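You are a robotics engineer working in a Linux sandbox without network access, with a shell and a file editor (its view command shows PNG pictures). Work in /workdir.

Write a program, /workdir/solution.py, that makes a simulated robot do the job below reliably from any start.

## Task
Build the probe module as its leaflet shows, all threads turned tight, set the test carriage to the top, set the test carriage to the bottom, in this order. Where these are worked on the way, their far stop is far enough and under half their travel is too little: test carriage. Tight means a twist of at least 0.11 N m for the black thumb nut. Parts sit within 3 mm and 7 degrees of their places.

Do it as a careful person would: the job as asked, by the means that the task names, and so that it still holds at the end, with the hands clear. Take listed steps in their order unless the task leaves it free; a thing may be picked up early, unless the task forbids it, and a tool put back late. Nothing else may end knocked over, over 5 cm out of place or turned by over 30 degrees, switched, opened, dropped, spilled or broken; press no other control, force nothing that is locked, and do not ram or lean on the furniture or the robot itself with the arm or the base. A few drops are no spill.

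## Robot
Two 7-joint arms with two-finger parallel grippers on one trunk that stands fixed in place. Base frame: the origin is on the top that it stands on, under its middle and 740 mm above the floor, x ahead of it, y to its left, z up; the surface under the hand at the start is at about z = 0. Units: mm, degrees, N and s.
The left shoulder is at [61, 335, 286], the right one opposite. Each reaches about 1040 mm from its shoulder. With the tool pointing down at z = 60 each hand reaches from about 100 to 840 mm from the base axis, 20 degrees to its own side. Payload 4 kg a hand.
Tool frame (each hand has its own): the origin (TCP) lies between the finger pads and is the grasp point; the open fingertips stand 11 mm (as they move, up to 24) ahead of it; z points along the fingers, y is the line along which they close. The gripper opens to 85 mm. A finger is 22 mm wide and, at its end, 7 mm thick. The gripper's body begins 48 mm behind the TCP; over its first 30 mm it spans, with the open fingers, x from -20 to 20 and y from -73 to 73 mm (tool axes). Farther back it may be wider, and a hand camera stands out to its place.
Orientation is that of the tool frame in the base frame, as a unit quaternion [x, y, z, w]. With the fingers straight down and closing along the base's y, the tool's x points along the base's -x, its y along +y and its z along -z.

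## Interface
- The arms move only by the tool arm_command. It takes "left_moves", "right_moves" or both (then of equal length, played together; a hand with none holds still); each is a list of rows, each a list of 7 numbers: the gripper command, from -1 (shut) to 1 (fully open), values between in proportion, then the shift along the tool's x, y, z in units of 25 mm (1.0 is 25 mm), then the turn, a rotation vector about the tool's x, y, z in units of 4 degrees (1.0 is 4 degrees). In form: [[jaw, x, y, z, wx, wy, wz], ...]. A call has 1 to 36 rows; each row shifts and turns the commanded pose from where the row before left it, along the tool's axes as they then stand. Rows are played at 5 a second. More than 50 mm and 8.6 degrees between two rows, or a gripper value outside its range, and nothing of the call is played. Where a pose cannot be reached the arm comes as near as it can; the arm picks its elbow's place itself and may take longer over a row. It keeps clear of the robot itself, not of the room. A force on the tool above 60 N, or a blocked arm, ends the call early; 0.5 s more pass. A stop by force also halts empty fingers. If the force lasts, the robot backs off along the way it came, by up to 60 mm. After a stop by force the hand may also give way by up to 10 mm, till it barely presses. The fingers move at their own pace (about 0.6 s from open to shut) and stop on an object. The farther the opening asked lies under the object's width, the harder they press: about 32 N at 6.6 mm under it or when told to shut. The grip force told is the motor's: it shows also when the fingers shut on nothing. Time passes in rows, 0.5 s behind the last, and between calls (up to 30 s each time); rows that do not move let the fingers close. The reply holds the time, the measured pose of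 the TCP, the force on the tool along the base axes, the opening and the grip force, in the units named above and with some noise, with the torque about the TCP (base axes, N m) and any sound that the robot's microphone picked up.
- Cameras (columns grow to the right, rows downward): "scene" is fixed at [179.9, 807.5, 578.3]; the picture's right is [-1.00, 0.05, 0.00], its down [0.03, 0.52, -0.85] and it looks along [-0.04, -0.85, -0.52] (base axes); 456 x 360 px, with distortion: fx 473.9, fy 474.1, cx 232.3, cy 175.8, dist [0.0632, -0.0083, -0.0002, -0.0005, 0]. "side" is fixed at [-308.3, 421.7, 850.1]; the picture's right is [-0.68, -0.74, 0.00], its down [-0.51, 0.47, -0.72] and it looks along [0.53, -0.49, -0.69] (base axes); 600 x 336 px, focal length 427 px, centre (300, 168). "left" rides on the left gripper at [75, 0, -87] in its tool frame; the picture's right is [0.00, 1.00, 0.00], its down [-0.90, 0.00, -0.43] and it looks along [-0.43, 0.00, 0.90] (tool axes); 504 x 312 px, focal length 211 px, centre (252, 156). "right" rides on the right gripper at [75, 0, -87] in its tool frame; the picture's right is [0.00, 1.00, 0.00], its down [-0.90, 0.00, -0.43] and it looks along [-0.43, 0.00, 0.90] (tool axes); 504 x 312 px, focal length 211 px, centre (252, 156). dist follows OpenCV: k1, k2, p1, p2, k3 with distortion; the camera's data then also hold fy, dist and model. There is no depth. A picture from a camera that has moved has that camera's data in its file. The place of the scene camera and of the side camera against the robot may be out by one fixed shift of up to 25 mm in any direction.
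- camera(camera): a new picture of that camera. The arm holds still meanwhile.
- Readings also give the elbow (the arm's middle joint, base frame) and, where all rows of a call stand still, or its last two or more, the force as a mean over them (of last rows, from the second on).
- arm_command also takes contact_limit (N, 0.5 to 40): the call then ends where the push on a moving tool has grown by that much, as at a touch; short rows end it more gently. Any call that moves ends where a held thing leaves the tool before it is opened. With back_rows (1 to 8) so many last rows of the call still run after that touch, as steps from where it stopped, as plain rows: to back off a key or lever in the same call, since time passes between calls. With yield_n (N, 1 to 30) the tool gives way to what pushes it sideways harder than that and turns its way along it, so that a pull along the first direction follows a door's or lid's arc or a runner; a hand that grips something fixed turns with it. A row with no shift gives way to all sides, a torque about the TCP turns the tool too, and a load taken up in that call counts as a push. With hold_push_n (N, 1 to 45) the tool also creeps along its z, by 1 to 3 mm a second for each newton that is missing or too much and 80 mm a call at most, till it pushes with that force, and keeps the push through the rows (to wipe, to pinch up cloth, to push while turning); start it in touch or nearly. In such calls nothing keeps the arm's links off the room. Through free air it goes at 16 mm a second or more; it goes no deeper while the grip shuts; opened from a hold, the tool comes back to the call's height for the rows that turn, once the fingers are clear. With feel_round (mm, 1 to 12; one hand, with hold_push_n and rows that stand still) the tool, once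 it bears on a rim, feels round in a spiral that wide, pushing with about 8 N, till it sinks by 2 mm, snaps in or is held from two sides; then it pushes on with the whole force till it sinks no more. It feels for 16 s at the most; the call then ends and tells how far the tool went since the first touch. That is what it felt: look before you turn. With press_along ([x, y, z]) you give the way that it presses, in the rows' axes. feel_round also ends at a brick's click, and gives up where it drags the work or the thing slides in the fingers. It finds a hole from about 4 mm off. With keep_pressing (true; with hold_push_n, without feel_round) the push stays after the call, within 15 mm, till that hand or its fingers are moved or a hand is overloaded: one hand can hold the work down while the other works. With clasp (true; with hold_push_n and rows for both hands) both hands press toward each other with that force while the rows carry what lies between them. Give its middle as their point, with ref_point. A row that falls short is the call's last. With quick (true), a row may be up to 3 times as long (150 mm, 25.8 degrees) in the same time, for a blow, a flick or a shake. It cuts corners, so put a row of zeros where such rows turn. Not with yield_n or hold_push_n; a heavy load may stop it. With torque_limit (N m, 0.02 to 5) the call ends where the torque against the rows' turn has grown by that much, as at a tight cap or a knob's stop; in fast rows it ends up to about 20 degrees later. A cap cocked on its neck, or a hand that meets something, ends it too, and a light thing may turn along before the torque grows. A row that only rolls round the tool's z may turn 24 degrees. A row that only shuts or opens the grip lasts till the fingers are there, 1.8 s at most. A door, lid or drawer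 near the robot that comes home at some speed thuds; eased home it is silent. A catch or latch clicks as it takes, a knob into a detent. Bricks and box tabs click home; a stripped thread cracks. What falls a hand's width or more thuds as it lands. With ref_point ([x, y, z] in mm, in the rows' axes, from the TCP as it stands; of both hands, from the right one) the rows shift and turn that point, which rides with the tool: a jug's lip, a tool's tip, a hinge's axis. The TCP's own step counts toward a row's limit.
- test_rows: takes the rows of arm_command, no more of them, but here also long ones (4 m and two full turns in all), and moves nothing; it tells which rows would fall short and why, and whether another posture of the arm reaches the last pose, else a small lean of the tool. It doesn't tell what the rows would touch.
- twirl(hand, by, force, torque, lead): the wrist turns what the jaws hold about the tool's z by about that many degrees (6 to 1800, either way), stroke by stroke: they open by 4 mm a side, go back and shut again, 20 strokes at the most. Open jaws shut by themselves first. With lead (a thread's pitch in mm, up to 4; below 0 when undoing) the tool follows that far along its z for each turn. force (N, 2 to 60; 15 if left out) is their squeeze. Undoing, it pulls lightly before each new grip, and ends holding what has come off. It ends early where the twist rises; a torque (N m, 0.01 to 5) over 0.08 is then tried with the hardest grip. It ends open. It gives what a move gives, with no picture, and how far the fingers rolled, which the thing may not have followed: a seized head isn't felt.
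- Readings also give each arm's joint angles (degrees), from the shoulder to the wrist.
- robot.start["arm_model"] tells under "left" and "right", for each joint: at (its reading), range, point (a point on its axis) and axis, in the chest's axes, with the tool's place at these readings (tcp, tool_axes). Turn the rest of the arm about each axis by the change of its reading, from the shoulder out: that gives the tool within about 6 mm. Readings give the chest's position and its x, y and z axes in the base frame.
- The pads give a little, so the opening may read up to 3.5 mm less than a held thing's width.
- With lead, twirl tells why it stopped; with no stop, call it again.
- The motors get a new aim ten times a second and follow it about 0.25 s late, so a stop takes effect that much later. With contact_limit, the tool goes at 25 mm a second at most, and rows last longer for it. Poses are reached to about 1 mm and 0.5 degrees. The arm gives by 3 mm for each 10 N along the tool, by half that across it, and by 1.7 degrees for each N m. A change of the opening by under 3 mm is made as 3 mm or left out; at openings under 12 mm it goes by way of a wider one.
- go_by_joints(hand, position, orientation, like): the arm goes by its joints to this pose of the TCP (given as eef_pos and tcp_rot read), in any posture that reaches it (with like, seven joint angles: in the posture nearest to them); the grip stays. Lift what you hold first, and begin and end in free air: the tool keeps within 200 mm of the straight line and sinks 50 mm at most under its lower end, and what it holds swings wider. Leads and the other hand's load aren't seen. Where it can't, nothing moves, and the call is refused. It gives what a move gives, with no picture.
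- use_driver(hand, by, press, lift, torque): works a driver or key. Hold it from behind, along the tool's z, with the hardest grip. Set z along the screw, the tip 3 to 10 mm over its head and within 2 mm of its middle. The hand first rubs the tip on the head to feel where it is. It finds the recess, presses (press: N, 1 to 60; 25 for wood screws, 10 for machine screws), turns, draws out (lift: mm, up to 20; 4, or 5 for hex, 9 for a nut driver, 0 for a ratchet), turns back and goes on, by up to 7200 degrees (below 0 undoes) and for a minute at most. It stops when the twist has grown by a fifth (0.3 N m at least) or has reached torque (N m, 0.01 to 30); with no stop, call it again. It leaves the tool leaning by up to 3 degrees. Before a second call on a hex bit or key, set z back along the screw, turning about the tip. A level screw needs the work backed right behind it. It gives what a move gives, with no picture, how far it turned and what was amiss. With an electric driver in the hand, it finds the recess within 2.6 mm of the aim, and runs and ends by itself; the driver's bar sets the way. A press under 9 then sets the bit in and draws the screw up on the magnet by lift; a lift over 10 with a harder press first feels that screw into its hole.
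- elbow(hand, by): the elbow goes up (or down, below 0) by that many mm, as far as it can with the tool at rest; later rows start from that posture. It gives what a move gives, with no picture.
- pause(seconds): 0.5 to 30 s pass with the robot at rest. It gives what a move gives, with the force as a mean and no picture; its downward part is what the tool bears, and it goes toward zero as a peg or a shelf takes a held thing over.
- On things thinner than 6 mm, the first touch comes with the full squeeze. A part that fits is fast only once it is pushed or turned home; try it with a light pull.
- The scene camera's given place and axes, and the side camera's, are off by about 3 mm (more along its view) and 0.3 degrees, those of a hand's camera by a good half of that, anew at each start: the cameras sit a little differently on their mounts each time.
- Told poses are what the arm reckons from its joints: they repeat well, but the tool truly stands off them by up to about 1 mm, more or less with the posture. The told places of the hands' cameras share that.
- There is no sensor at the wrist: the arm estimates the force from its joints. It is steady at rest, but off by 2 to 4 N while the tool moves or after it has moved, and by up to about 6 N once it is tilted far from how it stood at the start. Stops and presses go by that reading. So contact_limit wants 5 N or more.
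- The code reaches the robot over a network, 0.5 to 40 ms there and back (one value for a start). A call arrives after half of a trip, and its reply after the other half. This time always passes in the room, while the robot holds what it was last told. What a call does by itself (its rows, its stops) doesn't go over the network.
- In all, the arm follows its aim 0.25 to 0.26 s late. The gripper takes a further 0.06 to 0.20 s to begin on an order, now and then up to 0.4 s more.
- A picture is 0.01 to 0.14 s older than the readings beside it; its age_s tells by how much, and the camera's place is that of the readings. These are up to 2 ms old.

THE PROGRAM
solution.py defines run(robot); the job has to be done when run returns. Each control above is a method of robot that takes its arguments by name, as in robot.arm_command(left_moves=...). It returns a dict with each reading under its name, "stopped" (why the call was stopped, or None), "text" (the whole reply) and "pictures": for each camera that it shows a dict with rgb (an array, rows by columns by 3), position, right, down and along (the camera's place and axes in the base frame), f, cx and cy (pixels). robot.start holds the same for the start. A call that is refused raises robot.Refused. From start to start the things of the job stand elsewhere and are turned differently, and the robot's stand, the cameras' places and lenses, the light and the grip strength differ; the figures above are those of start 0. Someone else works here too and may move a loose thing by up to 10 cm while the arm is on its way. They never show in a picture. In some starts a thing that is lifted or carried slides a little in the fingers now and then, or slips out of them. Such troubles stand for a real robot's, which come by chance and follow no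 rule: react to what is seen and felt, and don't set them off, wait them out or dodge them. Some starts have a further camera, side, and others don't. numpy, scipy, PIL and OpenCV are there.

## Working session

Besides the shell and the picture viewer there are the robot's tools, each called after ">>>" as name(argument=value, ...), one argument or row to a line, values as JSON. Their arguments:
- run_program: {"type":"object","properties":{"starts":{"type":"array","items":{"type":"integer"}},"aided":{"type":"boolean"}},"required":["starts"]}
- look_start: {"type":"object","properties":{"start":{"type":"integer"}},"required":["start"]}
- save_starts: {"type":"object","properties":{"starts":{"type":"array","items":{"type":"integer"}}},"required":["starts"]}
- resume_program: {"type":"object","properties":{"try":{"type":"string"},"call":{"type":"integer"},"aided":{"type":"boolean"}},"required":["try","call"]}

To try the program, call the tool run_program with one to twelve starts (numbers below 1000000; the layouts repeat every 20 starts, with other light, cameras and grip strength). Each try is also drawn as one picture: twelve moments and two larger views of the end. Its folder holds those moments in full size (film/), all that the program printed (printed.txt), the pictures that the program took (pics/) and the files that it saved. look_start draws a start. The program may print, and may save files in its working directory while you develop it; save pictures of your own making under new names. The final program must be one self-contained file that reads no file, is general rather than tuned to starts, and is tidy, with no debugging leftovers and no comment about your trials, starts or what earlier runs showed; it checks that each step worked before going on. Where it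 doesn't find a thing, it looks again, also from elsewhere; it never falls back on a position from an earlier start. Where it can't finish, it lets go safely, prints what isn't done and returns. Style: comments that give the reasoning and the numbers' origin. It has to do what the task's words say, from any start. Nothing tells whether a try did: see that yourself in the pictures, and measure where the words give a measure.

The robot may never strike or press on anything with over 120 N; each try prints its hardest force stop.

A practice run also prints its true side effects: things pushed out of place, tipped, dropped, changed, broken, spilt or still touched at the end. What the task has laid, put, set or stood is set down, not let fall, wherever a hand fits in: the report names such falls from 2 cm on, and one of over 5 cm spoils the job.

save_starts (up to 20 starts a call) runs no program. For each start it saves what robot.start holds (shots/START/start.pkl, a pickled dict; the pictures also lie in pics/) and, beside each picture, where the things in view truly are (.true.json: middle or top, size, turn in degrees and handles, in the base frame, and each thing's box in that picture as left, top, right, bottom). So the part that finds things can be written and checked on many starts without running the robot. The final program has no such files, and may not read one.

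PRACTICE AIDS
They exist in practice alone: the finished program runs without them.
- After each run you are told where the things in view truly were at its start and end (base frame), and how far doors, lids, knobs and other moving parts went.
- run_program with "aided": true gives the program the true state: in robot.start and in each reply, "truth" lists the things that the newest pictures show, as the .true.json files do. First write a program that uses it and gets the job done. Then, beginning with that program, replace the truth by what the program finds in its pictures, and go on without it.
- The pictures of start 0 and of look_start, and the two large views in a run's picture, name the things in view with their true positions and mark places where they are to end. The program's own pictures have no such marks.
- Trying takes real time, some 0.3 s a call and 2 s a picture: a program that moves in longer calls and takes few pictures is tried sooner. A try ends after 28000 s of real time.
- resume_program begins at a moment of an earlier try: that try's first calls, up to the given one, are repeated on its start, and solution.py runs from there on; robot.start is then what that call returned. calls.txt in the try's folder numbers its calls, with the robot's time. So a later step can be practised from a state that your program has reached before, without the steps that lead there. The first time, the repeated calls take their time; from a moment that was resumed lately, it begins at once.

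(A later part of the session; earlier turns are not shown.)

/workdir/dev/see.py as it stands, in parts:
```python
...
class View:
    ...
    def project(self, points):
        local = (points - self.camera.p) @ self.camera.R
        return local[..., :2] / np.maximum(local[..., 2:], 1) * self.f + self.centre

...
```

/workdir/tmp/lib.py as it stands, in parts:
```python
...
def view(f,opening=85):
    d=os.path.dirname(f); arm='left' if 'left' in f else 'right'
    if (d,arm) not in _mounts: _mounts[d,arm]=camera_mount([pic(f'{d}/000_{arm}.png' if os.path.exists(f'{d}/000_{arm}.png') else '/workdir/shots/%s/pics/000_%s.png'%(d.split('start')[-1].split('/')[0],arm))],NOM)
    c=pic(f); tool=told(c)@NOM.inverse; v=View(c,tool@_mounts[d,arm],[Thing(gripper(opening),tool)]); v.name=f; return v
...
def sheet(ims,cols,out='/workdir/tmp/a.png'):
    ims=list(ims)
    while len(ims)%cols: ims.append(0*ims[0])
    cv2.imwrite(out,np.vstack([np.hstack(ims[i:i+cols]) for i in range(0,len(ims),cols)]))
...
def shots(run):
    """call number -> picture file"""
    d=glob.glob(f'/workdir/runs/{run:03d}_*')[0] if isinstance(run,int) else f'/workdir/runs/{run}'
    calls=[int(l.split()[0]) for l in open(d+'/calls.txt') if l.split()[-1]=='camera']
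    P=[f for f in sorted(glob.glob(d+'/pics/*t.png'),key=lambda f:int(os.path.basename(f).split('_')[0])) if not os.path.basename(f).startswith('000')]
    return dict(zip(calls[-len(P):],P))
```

```bash
cd /workdir && ls runs/036_start26 runs/036_start26/pics | head -40; cat tmp/lib.py; cat dev/models.py
```

```text
runs/036_start26:
calls.txt
falls.pkl
film
film.png
hand.pkl
log.txt
pics
printed.txt
solution.py
state_0.pkl

runs/036_start26/pics:
000_left.json
000_left.png
000_right.json
000_right.png
000_scene.json
000_scene.png
000_side.json
000_side.png
006_left.json
006_left.png
009_left.json
009_left.png
014_left.json
014_left.png
017_left.json
017_left.png
021_left.json
021_left.png
029_left.json
029_left.png
034_left.json
034_left.png
039_left.json
039_left.png
049_right.json
049_right.png
054_right.json
import sys,json,glob,pickle,time,os
for _m in ('head','geom','chain','models','see','find'):
    if os.path.exists(f'/workdir/dev/{_m}.py'): exec(compile(open(f'/workdir/dev/{_m}.py').read(),_m+'.py','exec'))
def note(*a): pass
np.set_printoptions(precision=2,suppress=True,linewidth=170)
_a=np.radians(25.5)
NOM=Pose([75,0,-87.3],np.array([[0,1,0],[-np.cos(_a),0,-np.sin(_a)],[-np.sin(_a),0,np.cos(_a)]]).T)
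def pic(f):
    c=json.load(open(f[:-4]+'.json')); c['rgb']=cv2.imread(f)[...,::-1]; return c
def told(c): return Pose(c['position'],Rotation.from_matrix(np.array([c['right'],c['down'],c['along']]).T).as_matrix())
_mounts={}
def view(f,opening=85):
    d=os.path.dirname(f); arm='left' if 'left' in f else 'right'
    if (d,arm) not in _mounts: _mounts[d,arm]=camera_mount([pic(f'{d}/000_{arm}.png' if os.path.exists(f'{d}/000_{arm}.png') else '/workdir/shots/%s/pics/000_%s.png'%(d.split('start')[-1].split('/')[0],arm))],NOM)
    c=pic(f); tool=told(c)@NOM.inverse; v=View(c,tool@_mounts[d,arm],[Thing(gripper(opening),tool)]); v.name=f; return v
def overlay(v,things,s=2,crop=None,size=None,occl=True):
    E=[v.outline(t,[o for o in things if o is not t] if occl else []) for t in things]
    if crop is None: M=np.array([[s,0,s/2-.5],[0,s,s/2-.5]],float); sz=(504*s,312*s)
    else:
        c=v.project(crop.middle); h=np.abs(v.project(crop.pose@crop.shape.skin)-c).max()+8; s=size/2/h; M=np.array([[s,0,size/2-s*c[0]],[0,s,size/2-s*c[1]]]); sz=(size,size)
    im=cv2.warpAffine((255*(v.rgb[...,::-1]/255.)**.75).astype(np.uint8),M,sz,flags=cv2.INTER_CUBIC)
    for e in E:
        if not len(e.points): continue
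        a=v.agreement(e,np.zeros((1,3)))[0]
        for p,w in zip(e.pixels,a): cv2.circle(im,tuple((M[:,:2]@p+M[:,2]).round().astype(int).tolist()),1,(0,220,0) if w>.4 else (0,0,255),-1)
    return im
def sheet(ims,cols,out='/workdir/tmp/a.png'):
    ims=list(ims)
    while len(ims)%cols: ims.append(0*ims[0])
    cv2.imwrite(out,np.vstack([np.hstack(ims[i:i+cols]) for i in range(0,len(ims),cols)]))
from t15 import truth
NAMES={'brass guide bush':BUSH,'red probe plunger':PLUNGER,'blue coil spring':SPRING,'green sensor board':BOARD,'small square motor':MOTOR,'spacer tube':TUBE,'white module cover':COVER,'yellow encoder wheel':WHEEL,'black thumb nut':NUT}
def world(n):
    T=truth(n); get=lambda k:[t for t in T if t['name']==k]
    c=get('test carriage')[0]['centre']; S=Pose([round((c[0]-69.7)/5)*5,c[1]+2,0]); l=get('probe module leaflet')[0]
    W=dict(S=S,leaflet=Pose([*l['centre'][:2],0],turn(UP,l['yaw']+90.))@Pose([-96.5,0,0]),parts=[])
    for k,K in NAMES.items():
        for t in get(k):
            p=Part(K,Pose([*t['centre'][:2],max(0,t['foot_top_z'][0]) if t.get('tilt',0)<5 and 'foot_top_z' in t else 0],turn(UP,t['yaw']+(90. if K in(COVER,BOARD) else 0.)))); p.t=t; W['parts'].append(p)
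    W['holder']=[p for p in W['parts'] if p.kind is BOARD][0].pose
    W['fixed']=[Thing(CARRIAGE,S),Thing(COLUMN,S),Thing(MAST,Pose()),Thing(LEAFLET,W['leaflet']),Thing(HOLDER.shape,W['holder'])]+[Thing(ARM_FOOT,Pose([61,y,286])) for y in(335,-335)]
    return W
def survey(n):
    d=glob.glob(f'/workdir/runs/01[89]_start{n}/pics')[0]
    return [view(f) for f in sorted(glob.glob(d+'/*t.png'))]
def shots(run):
    """call number -> picture file"""
    d=glob.glob(f'/workdir/runs/{run:03d}_*')[0] if isinstance(run,int) else f'/workdir/runs/{run}'
    calls=[int(l.split()[0]) for l in open(d+'/calls.txt') if l.split()[-1]=='camera']
    P=[f for f in sorted(glob.glob(d+'/pics/*t.png'),key=lambda f:int(os.path.basename(f).split('_')[0])) if not os.path.basename(f).startswith('000')]
    return dict(zip(calls[-len(P):],P))

# ----------------------------------------------------------------------------- what there is
# All sizes were measured on the things themselves, in close pictures from the hand cameras.

# The test stand's frame has its origin on the bench under the middle of the carriage's plate, x toward the column.
PLATE, STUD_TOP, STUD_X = 55.0, 132.0, 49.0
HOLE_X, SLOT_X, POCKET_X = -24.4, -3.2, 21.0
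HANDLE = np.array([84.0, -58.0, 51.0])
TRAVEL = 150.0
NEXT_DOOR = 280.0    # from this y on, beyond a line of tape, lies somebody else's kit

CARRIAGE = Shape([
    box(-64, 64, -31, 31, 45, PLATE),
    box(SLOT_X - 4.1, SLOT_X + 4.1, -21.2, 21.2, PLATE, 64, well=(1.3, 18.4)),
    box(POCKET_X - 17.4, POCKET_X + 17.4, -17.4, 17.4, PLATE, 61.5, well=(14.4, 14.4)),
    rod(3.1, PLATE, STUD_TOP, at=(-STUD_X, 0)),
    rod(3.1, PLATE, STUD_TOP, at=(STUD_X, 0)),
    box(64, 112.4, -20.3, 20.3, 45, 54),
    box(112.4, 133.7, -39.5, 39.5, 45, 103, "black"),
    rod(7.7, 33.8, 77.3, "red", at=HANDLE[[0, 2]], axes=turn(X, 90)),
], 2.5, marks=[(ring(7.15, PLATE, 1.5)[0] + HOLE_X * X, ring(7.15, PLATE, 1.5)[1])])

COLUMN = Shape([
    box(95.5, 170, -60, 60, 0, 9.6, "black"),
    box(141, 158, -25, 25, 9.6, 275, "black"),
    box(112.4, 163.5, -42, 42, 275, 283.5, "black"),
    rod(5, 9.6, 275, at=(125, 28)),
    rod(5, 9.6, 275, at=(125, -28)),
], 4)

STAND = Shape(CARRIAGE.solids + COLUMN.solids, 4)

# The stand is bolted to its bench, which fills a corner of the room.
WALLS = Shape([box(-700, 600, -700, -500, 0, 1200), box(388, 600, -700, 900, 0, 1200)], 400)

# A card that leans back by 30 degrees from its foot.
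LEAFLET = Shape([box(0, 2, -210, 210, 0, 306, "paper", axes=turn(Y, 30))], 8)

# What the robot itself has on the bench, in the base frame: the mast with its bracket, and the arms' feet.
# A foot's radius is 56 mm, but the robot refuses to come as near to it as that.
MAST = Shape([rod(54, 0, 70), box(-80, 72, -54, 54, 70, 104), box(-300, 10, -35, 35, 104, 900)], 15)
ARM_FOOT = Shape([rod(68, -290, 55)], 15)

# A part's frame has its origin in the middle of its underside and is turned as the stand's is once it is in place.
# The fingers close along its y axis, on the first solid of its shape.
#   period: the turn that leaves it the same (0 for a round one)
#   rests: the other ways it can lie on the bench, as degrees by which it is tipped about its y axis
#   low: how far down the fingertips may go, so that they stay clear of the plate when it is home
#   seat, mouth: the height of its origin when home, and when it first meets what takes it
#   push: the force that brings it home, in N
Kind = namedtuple("Kind", "name shape period rests low seat mouth push", defaults=[(), 0, 0, 0, 0])

BUSH = Kind("guide bush", Shape([rod(10.8, 10, 20, "brass", bore=4.4), rod(6.7, 0, 10, "brass")]),
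            0, (90, 180), 12, PLATE - 10, PLATE, 15)
PLUNGER = Kind("plunger", Shape([rod(8.8, 34.3, 44.3, "red"), rod(3.9, 0, 34.3), rod(3.4, 44.3, 56)]),
               0, (84,), 36, PLATE - 24.3, PLATE + 10, 6)
SPRING = Kind("spring", Shape([rod(6.1, 0, 34, "blue")], 1.0, mesh=6),
              0, (90,), 10, PLATE + 20, PLATE + 32, 5)
BOARD = Kind("sensor board", Shape([box(-0.8, 0.8, -18, 18, 0, 40, "green"), box(-2.3, 2.3, -6, 6, 19, 31, "black"),
                                    box(-1, 1, -18, 18, 0, 7, "brass")]),
             360, (90,), 19, PLATE, 64, 15)
MOTOR = Kind("motor", Shape([box(-13.4, 13.4, -13.4, 13.4, 5.5, 24, "black"), box(-13.6, 13.6, -13.6, 13.6, 24, 30, "steel"),
                             box(-13.6, 13.6, -13.6, 13.6, 0, 5.5), rod(2.5, 30, 42)]),
             90, (90,), 13, PLATE, 61.5, 12)
WHEEL = Kind("encoder wheel", Shape([rod(10.5, 0, 11.5, "yellow", bore=2.7)]),
             0, (90,), 2.5, PLATE + 33, PLATE + 42, 28)
# A tube is as grey as the bench, so its dark bore is made much of.
TUBE = Kind("spacer tube", Shape([rod(7.45, 0, 58, "steel", bore=3.75), rod(3.75, 58, 58.02, "dark")]),
            0, (90,), 34, PLATE, STUD_TOP, 6)
COVER = Kind("cover", Shape([box(-62, 62, -28, 28, 0, 60.7, "white")], 2.5,
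                            [(ring(3.7, 60.7, 1)[0] + x * X, ring(3.7, 60.7, 1)[1]) for x in (-STUD_X, STUD_X)]),
             180, (), 38, PLATE, STUD_TOP - 58, 8)
# A nut slides 10 mm down its stud before the thread takes; turning then brings it onto the cover.
NUT = Kind("thumb nut", Shape([rod(9.7, 4, 14, "black", bore=3.2), rod(6, 0, 4, "black")]),
           0, (90, 180), 3, STUD_TOP - 10, STUD_TOP, 5)
NUT_TIGHT, THREAD_PITCH = PLATE + 60.7, 1.0

# The wooden holder's frame is that of the sensor board that stands in it.
HOLDER = Kind("holder", Shape([
    box(-96, -60, -18, 18, 0, 24, "wood"),
    box(-60, -7.7, -18, 18, 0, 5.3, "wood"),
    box(-7.7, 7.7, -25, 25, 0, 14, "wood", well=(2.4, 19.9)),
], 2.5, marks=[(ring(4.9, 24, 1.5)[0] - 78 * X, ring(4.9, 24, 1.5)[1])]), 360, (), 5)

# Whatever else stands about, such as the small modules of the kit next door.
STRANGER = Kind("other thing", Shape([rod(14, 0, 28, "odd")], 3), 0)

# The leaflet's steps 2 to 10: each part, and how far along the plate it goes.
STEPS = [(BUSH, HOLE_X), (PLUNGER, HOLE_X), (SPRING, HOLE_X), (BOARD, SLOT_X), (MOTOR, POCKET_X), (WHEEL, POCKET_X),
         (TUBE, STUD_X), (TUBE, -STUD_X), (COVER, 0.0), (NUT, STUD_X), (NUT, -STUD_X)]


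def width(kind):
    return 2 * kind.shape.solids[0].half[1]


def resting(kind, tipped=0):
    """The pose of a part that rests on the bench at the origin, tipped by so many degrees."""
    pose = Pose(R=turn(Y, float(tipped)))
    middle = pose @ kind.shape.middle
    return pose.shifted([-middle[0] * bool(tipped), 0, -(pose @ kind.shape.skin)[:, 2].min()])


class Part(Thing):
    """A part, or a sighting of one with its score. One that has tumbled keeps the views that it was found in."""

    def __init__(self, kind, pose, score=0.0):
        super().__init__(kind.shape, pose)
        self.kind, self.score, self.views = kind, score, []

    @property
    def lying(self):
        return 20 < self.pose.tilt < 160

    @property
    def in_holder(self):
        return self.kind is BOARD and not self.lying and self.foot < 3

    @property
    def top(self):
        return self.pose @ (self.shape.skin[:, 2].max() * UP)

    def overlaps(self, other):
        """Whether the two cannot both be there."""
        apart = np.linalg.norm(self.middle - other.middle)
        if apart < 10 or np.linalg.norm(self.pose @ self.shape.centre[0] - other.pose @ other.shape.centre[0]) < 10:
            return True
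        return apart < 70 and min(self.distance(other.middle), other.distance(self.middle)) < 3


def fingertip(opening):
    """How far the fingertips stand ahead of the TCP: the fingers swing on links of 57.5 mm."""
    return np.sqrt(57.5 ** 2 - (opening / 2 - 5.7) ** 2) - 33


@lru_cache(None)
def gripper(opening):
    """The hand in the tool frame: pads, knuckles and linkage, then the body, its plug, the camera and the wrist's camera."""
    h, t = opening / 2, fingertip(opening)
    solids = []
    for side in (1, -1):
        solids += [box(-11, 11, side * h, side * (h + 7), t - 37.5, t),
                   box(-9, 9, side * (h + 7), side * (h + 13), t - 40, t - 15),
                   box(-20, 20, side * (h + 1), side * (h + 16), -60, t - 37),
                   box(-14, 14, side * (h + 16), side * (h + 32), -70, t - 42)]
    wide = max(63, h + 32)
    solids += [box(-20, 20, -wide, wide, -100, -48), rod(38, -190, -100), box(-55, -30, -17, 17, -116, -80),
               box(65, 98, -12, 12, -112, -80), box(38, 65, -8, 8, -126, -98), box(38, 81, -45, 45, -163, -135)]
    return Shape(solids, 6)
```

```bash
cd /workdir && export OMP_NUM_THREADS=1 && cat > tmp/t90.py <<'E'
from lib import *
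import sys
S=shots('036_start26')
ks=sorted(S); print(ks[:30])
ims=[]
for k in ks[5:11]:
    v=view(S[k]); c=v.project(np.array([263,7,66.]))
    s=6; M=np.array([[s,0,250-s*c[0]],[0,s,250-s*c[1]]])
    ims.append(cv2.warpAffine(v.rgb[...,::-1].copy(),M,(500,500),flags=cv2.INTER_CUBIC))
sheet(ims,3)
E
cd tmp && python t90.py; cat ../dev/arm.py
```

```text
[5, 7, 11, 14, 17, 24, 28, 32, 39, 43, 47, 51, 57, 61, 64, 67, 73, 77, 81, 85, 89, 93, 97, 101, 105, 108, 112, 116, 120, 124]

# ----------------------------------------------------------------------------- the arms

GIVE = 0.3    # mm that the arm gives for each newton along the tool


class Trouble(Exception):
    """A step did not go as planned."""


class Dropped(Trouble):
    """A part is not where the hand had it or left it; it has fallen from its last known pose."""

    def __init__(self, part):
        super().__init__(f"the {part.kind.name} fell")
        self.part = part


class Blocked(Trouble):
    """No way was found to do something, and nothing has been moved."""


class Lost(Trouble):
    """A part is nowhere to be seen, so trying again is no use."""


class Link:
    """The robot and its latest readings."""

    def __init__(self, robot):
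        self.robot, self.start, self.readings = robot, robot.start, robot.start

    def call(self, control, **arguments):
        try:
            self.readings = getattr(self.robot, control)(**arguments)
        except self.robot.Refused as refusal:
            raise Trouble(f"{control} was refused: {refusal}") from None
        return self.readings["stopped"]


class Arm:
    """One arm with its hand and camera."""

    FAST = (45, 8)    # mm and degrees a row, just under the controller's limit

    def __init__(self, link, name):
        self.link, self.name = link, name
        start = link.start
        self.chain = Chain(start["arm_model"][name], np.array(start["chest position"], float))
        self.side = np.sign(self.chain.shoulder[1])
        self.asked = 85.0    # the opening last asked for
        self.part = self.grip = None    # what the hand holds, and its pose in the tool frame
        self.busy = False    # whether it is out over the bench
        self.balked = []    # the postures that it failed to get to
        self.aim = self.pose    # the pose last commanded, which rows count from
        picture = start["pictures"][name]
        self.nominal = self.pose.inverse @ self.told(picture)
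        self.mount = camera_mount([picture], self.nominal)

    def reading(self, what):
        return np.array(self.link.readings[f"{self.name}_{what}"], float)

    @property
    def pose(self):
        return Pose(self.reading("eef_pos"), Rotation.from_quat(self.reading("tcp_rot")).as_matrix())

    @property
    def joints(self):
        return self.reading("joint angles")

    @property
    def force(self):
        return self.reading("wrist_force")

    @property
    def opening(self):
        return float(self.reading("gripper_width"))

    @property
    def hand(self):
        return gripper(int(np.clip(round(self.opening), 0, 85)))

    @staticmethod
    def told(picture):
        axes = np.array([picture["right"], picture["down"], picture["along"]]).T
        return Pose(picture["position"], Rotation.from_matrix(axes).as_matrix())

    @property
    def load(self):
        """What the hand holds, in the tool frame."""
        return self.part and Thing(self.part.shape, self.grip)

    def look(self):
        picture = self.link.robot.camera(camera=self.name)["pictures"][self.name]
        tool = self.told(picture) @ self.nominal.inverse
        view = View(picture, tool @ self.mount, [Thing(self.hand, tool)])
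        view.tool = tool
        return view

    def play(self, poses, rest=1, **options):
        """One row to each pose, then rows that stand still, so that the readings after them are settled."""
        jaw, rows = self.asked / 42.5 - 1, []
        for pose in poses:
            step = self.aim.inverse @ pose
            twist = Rotation.from_matrix(step.R).as_rotvec(degrees=True)
            rows.append([jaw, *(step.p / 25).round(6).tolist(), *(twist / 4).round(6).tolist()])
            self.aim = pose
        rows += [[jaw, 0, 0, 0, 0, 0, 0]] * rest
        for first in range(0, len(rows), 36):
            stopped = self.call("arm_command", **{f"{self.name}_moves": rows[first:first + 36]}, **options)
            if stopped:
                return stopped
        return None

    def call(self, control, **arguments):
        before = self.pose
        stopped = self.link.call(control, **arguments)
        if stopped:
            self.aim = self.pose
        if self.part and ("left the tool" in (stopped or "") or self.opening < width(self.part.kind) - 5):
            # A call ends where the load leaves the hand; if this one did not, it had left before.
            part, self.part, self.aim = self.part, None, self.pose
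            part.pose = (self.pose if stopped else before) @ self.grip
            raise Dropped(part)
        return stopped

    def slide(self, *stations, pace=FAST):
        """Goes straight from station to station through free air."""
        for _ in range(2):
            poses = [self.aim]
            for station in stations:
                poses += poses[-1].way_to(station, *pace)
            stopped = self.play(poses[1:])
            if stopped:
                raise Trouble(f"the {self.name} arm was stopped: {stopped}")
            if np.linalg.norm(self.pose.p - self.aim.p) < 2:
                return
            # After a push, the pose that rows count from is not exactly known; in free air it is the measured one.
            note('   resync',(self.pose.p-self.aim.p).round(1))  #dbg
            self.aim, stations = self.pose, stations[-1:]
        if np.linalg.norm(self.pose.p - stations[-1].p) > 5:
            raise Trouble(f"the {self.name} arm fell short")

    def feel_to(self, *legs, limit=8):
        """Goes along legs (a pose, and mm a row to there) till it touches something; tells whether it did."""
        poses = [self.aim]
        for station, step in legs:
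            poses += poses[-1].way_to(station, step, 8)
        return bool(self.play(poses[1:], contact_limit=limit))

    def press(self, force, rows=5, **options):
        """Pushes straight down with this force."""
        if self.pose.tilt < 178:
            options["press_along"] = (-UP @ self.aim.R).tolist()
        self.play([], rest=rows, hold_push_n=force, **options)
        self.aim = self.pose.shifted(-GIVE * max(self.force[2], 0) * UP)

    def ease(self):
        """Takes all strain off, so that the hand does not spring when it opens: it is told to be where it is."""
        before = self.pose, self.force  #dbg
        self.go(self.pose, self.joints)
        self.play([])
        note('  ease',(self.pose.p-before[0].p).round(1),before[1],self.force)  #dbg

    def go(self, pose, posture):
        stopped = self.call("go_by_joints", hand=self.name, position=pose.p.tolist(),
                            orientation=Rotation.from_matrix(pose.R).as_quat().tolist(), like=posture.tolist())
        if stopped:
            raise Trouble(f"the {self.name} arm was stopped: {stopped}")
        self.aim = pose

    def swing(self, goal):
        """Goes to a posture by the joints; a long way in pieces, since the tool may not leave the straight line by much."""
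        postures = np.linspace(self.joints, goal, int(np.abs(goal - self.joints)[:6].max() / 70) + 2)[1:]
        for posture, p, R in zip(postures, *self.chain.forward(postures)[:2]):
            self.go(Pose(p, R), posture)

    def set_opening(self, opening):
        self.asked = float(opening)
        return self.play([], rest=2)

    def limbs(self, postures):
        """Balls of about LIMB mm along the upper arm, the forearm and the wrist, for each posture."""
        tcp, tool, points, _ = self.chain.forward(postures)
        corners = [points[:, 1], points[:, 3], points[:, 5], tcp - 190 * tool[:, :, 2]]
        shares = [np.linspace(0.4, 1, 6), np.linspace(0.15, 1, 7), np.linspace(0.25, 1, 4)]
        return np.concatenate([a[:, None] + t[:, None] * (b - a)[:, None] for a, b, t in zip(corners, corners[1:], shares)], 1)

    def as_things(self):
        """The arm as it stands, for the other one to keep clear of."""
        balls = self.limbs(self.joints)[0]
        limbs = Shape([rod(50, z - 45, z + 45, at=(x, y)) for x, y, z in balls], 100)
        return [Thing(limbs, Pose()), Thing(self.hand, self.pose)]


# ----------------------------------------------------------------------------- planning moves

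# The radii of the balls along an arm; it is thickest at the elbow and at the wrist.
LIMB = np.array([50, 50, 50, 50, 56, 64, 56, 48, 46, 46, 46, 46, 50, 44, 40, 40, 40])
SPARE = 15.0    # the gap that is kept on the way from place to place
ROOM = 8.0    # and at the places where such a way begins or ends
LOOSE_TOP = 52.0    # loose things are up to 61 mm high and may have been moved anywhere; with SPARE, the hand passes over them all
PARKED = np.array([0.0, -10, 0, 65, 0, 105, 140])    # high up before the shoulder, clear of the other arm's work
SWIVELS = np.arange(-75.0, 76, 15)    # of the elbow about the line from shoulder to wrist; 0 is elbow up


def limb_gaps(arm, postures, things):
    balls = arm.limbs(postures)
    gap = balls[..., 2].copy()
    for thing in things:
        if thing.shape.radius > 40:
            gap = np.minimum(gap, thing.distance(balls))
    return (gap - LIMB).min(1)


def reach(arm, routes, things):
    """For each route (a list of tool poses), the posture to begin it in, and a cost in seconds; inf where there is none.

    Rows are played with the least motion of the joints, so that is how each route is followed, from every swivel.
    """
    p = np.repeat([[pose.p for pose in route] for route in routes], len(SWIVELS), 0)
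    R = np.repeat([[pose.R for pose in route] for route in routes], len(SWIVELS), 0)
    first, error = arm.chain.postures(p[:, 0], R[:, 0], np.tile(SWIVELS, len(routes)))

    def strain_in(q, error):
        slack = np.minimum(q - arm.chain.range[:, 0], arm.chain.range[:, 1] - q).min(1)
        gap = limb_gaps(arm, q, things)
        good = (error < 2) & (slack > 4) & (q[:, 3] > 20) & (gap > 8)
        return np.where(good, 0.4 * np.maximum(15 - slack, 0) + 0.15 * np.maximum(30 - gap, 0), np.inf)

    q, strain = first.copy(), strain_in(first, error)
    for leg in range(1, p.shape[1]):
        steps = int(np.linalg.norm(p[:, leg] - p[:, leg - 1], axis=1).max() / 40) + 1
        for share in np.arange(1, steps + 1) / steps:
            if (on := np.isfinite(strain)).any():
                q[on], error = arm.chain.settle(q[on], p[on, leg - 1] + share * (p[on, leg] - p[on, leg - 1]), R[on, leg])
                strain[on] = np.maximum(strain[on], strain_in(q[on], error))
    cost = strain + np.tile(np.abs(SWIVELS), len(routes)) / 30 + np.abs(first - arm.joints).max(1) / 40
    for posture in arm.balked:
        cost += 15 * (np.abs(first - posture).max(1) < 20)
    best = np.arange(len(routes)) * len(SWIVELS) + cost.reshape(len(routes), -1).argmin(1)
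    return first[best], cost[best]


def hand_gaps(shape, poses, things, load=None, floor=0.0):
    """The gap between the hand (and a `load` in its frame) and the floor or the nearest thing, at each tool pose."""
    gap = np.minimum(clearance(shape, poses, things), [(pose @ shape.skin)[:, 2].min() - floor for pose in poses])
    if load:
        gap = np.minimum(gap, hand_gaps(load.shape, [pose @ load.pose for pose in poses], things, floor=floor))
    return gap


def gaps(arm, postures, things):
    """The gap between the arm, with its hand and load, and the nearest thing, in each posture."""
    tools = [Pose(p, R) for p, R in zip(*arm.chain.forward(postures)[:2])]
    return np.minimum(hand_gaps(arm.hand, tools, things, arm.load, LOOSE_TOP), limb_gaps(arm, postures, things))


def way_is_clear(arm, a, b, things):
    """Whether the arm passes from one posture to another, all joints moving evenly, with SPARE mm to spare."""
    postures = np.linspace(a, b, int(np.abs(b - a).max() / 3) + 3)
    gap, height = gaps(arm, postures, things), arm.chain.forward(postures)[0][:, 2]
    # An end that is nearer than that to something is left or reached without coming nearer still.
    steps = 0.5 * np.arange(len(gap))
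    wanted = np.minimum(SPARE, np.minimum(gap[0] + steps, gap[-1] + steps[::-1]) - 1)
    return bool((gap >= wanted).all() and height.min() > min(height[0], height[-1]) - 40)


def travel(arm, goal, things):
    """Takes the arm to a posture: directly, or else by the shortest clear way through postures scattered above the line."""
    start = arm.joints
    if not way_is_clear(arm, start, goal, things):
        random = np.random.default_rng(len(arm.balked))
        seeds = start + np.clip(random.uniform(-0.5, 1.5, (60, 1)), 0, 1) * (goal - start)
        tcp, tool = arm.chain.forward(seeds)[:2]
        shifts = random.uniform([-150, -150, 40], [100, 150, 280], (60, 3)) * random.uniform(0.3, 1, (60, 1))
        spares, _ = arm.chain.settle(seeds, tcp + shifts, tool, rounds=8)
        spares = np.vstack([spares, PARKED, [*PARKED[:6], start[6]], [*PARKED[:6], goal[6]]])
        spares = np.clip(spares, arm.chain.range[:, 0] + 4, arm.chain.range[:, 1] - 4)
        nodes = np.vstack([start, goal, spares[gaps(arm, spares, things) > SPARE]])
        # A stop on the way takes as long as 25 degrees of swing.
        lengths = cdist(nodes, nodes, "chebyshev") + 0.2 * cdist(nodes, nodes) + 25
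        lengths[0, 1] = lengths[1, 0] = np.inf
        clear = lru_cache(None)(lambda i, j: way_is_clear(arm, nodes[i], nodes[j], things))
        while True:
            before = dijkstra(lengths, indices=1, return_predecessors=True)[1]
            if before[0] < 0:
                raise Trouble(f"there is no clear way for the {arm.name} arm")
            way = [0]
            while way[-1] != 1:
                way.append(before[way[-1]])
            blocked = next(((i, j) for i, j in zip(way, way[1:]) if not clear(i, j)), None)
            if not blocked:
                break
            lengths[blocked] = lengths[blocked[::-1]] = np.inf
        for i in way[1:-1]:
            arm.swing(nodes[i])
    arm.swing(goal)



# A way of doing something: its cost in seconds, the tool poses that it passes, and the opening of the fingers meanwhile.
Option = namedtuple("Option", "cost route opening")
Plan = namedtuple("Plan", "cost route opening arm posture")
TIGHT = 0.8    # the least gap that the hand may be planned to pass with


def along(route):
    return route[:1] + [pose for a, b in zip(route, route[1:]) for pose in a.way_to(b, 15, 10)]


def cheapest(options, arms, things, further=lambda arm, option: 0.0):
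    """The cheapest option that one of the arms can follow with its hand clear, or None; `further` tells further costs."""
    best, worthwhile = None, np.inf
    options = sorted(options, key=lambda option: option.cost)
    for first in range(0, len(options), 48):
        batch = []
        for opening in {option.opening for option in options[first:first + 48]}:
            alike = [option for option in options[first:first + 48] if option.opening == opening and option.cost < worthwhile]
            if alike:
                batch += compress(alike, hand_gaps(gripper(opening), [option.route[-1] for option in alike], things) > TIGHT)
        plans = []
        for arm in arms if batch else ():
            postures, costs = reach(arm, [option.route for option in batch], things)
            plans += [(option, Plan(option.cost + cost + 3 * (not arm.busy), option.route, option.opening, arm, posture))
                      for option, posture, cost in zip(batch, postures, costs) if np.isfinite(cost)]
        for option, plan in sorted(plans, key=lambda pair: pair[1].cost):
            if best and plan.cost >= best.cost or option.cost >= worthwhile:
                continue
            hand, poses = gripper(plan.opening), along(plan.route)
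            gap = clearance(hand, poses, things)
            if gap.min() > TIGHT and gap[0] > ROOM and hand_gaps(hand, poses, []).min() > TIGHT:
                cost = plan.cost + np.interp(gap.min(), [0, 3, 7], [12, 3, 0]) + further(plan.arm, plan)
                if cost < (best.cost if best else np.inf):
                    # A dearer option is not likely to save more than half of what this one costs in getting there.
                    best, worthwhile = plan._replace(cost=cost), (option.cost + cost) / 2
    return best[ WARN:0@0.632] global loadsave.cpp:1063 imwrite_ Unsupported depth image for selected encoder is fallbacked to CV_8U.
```

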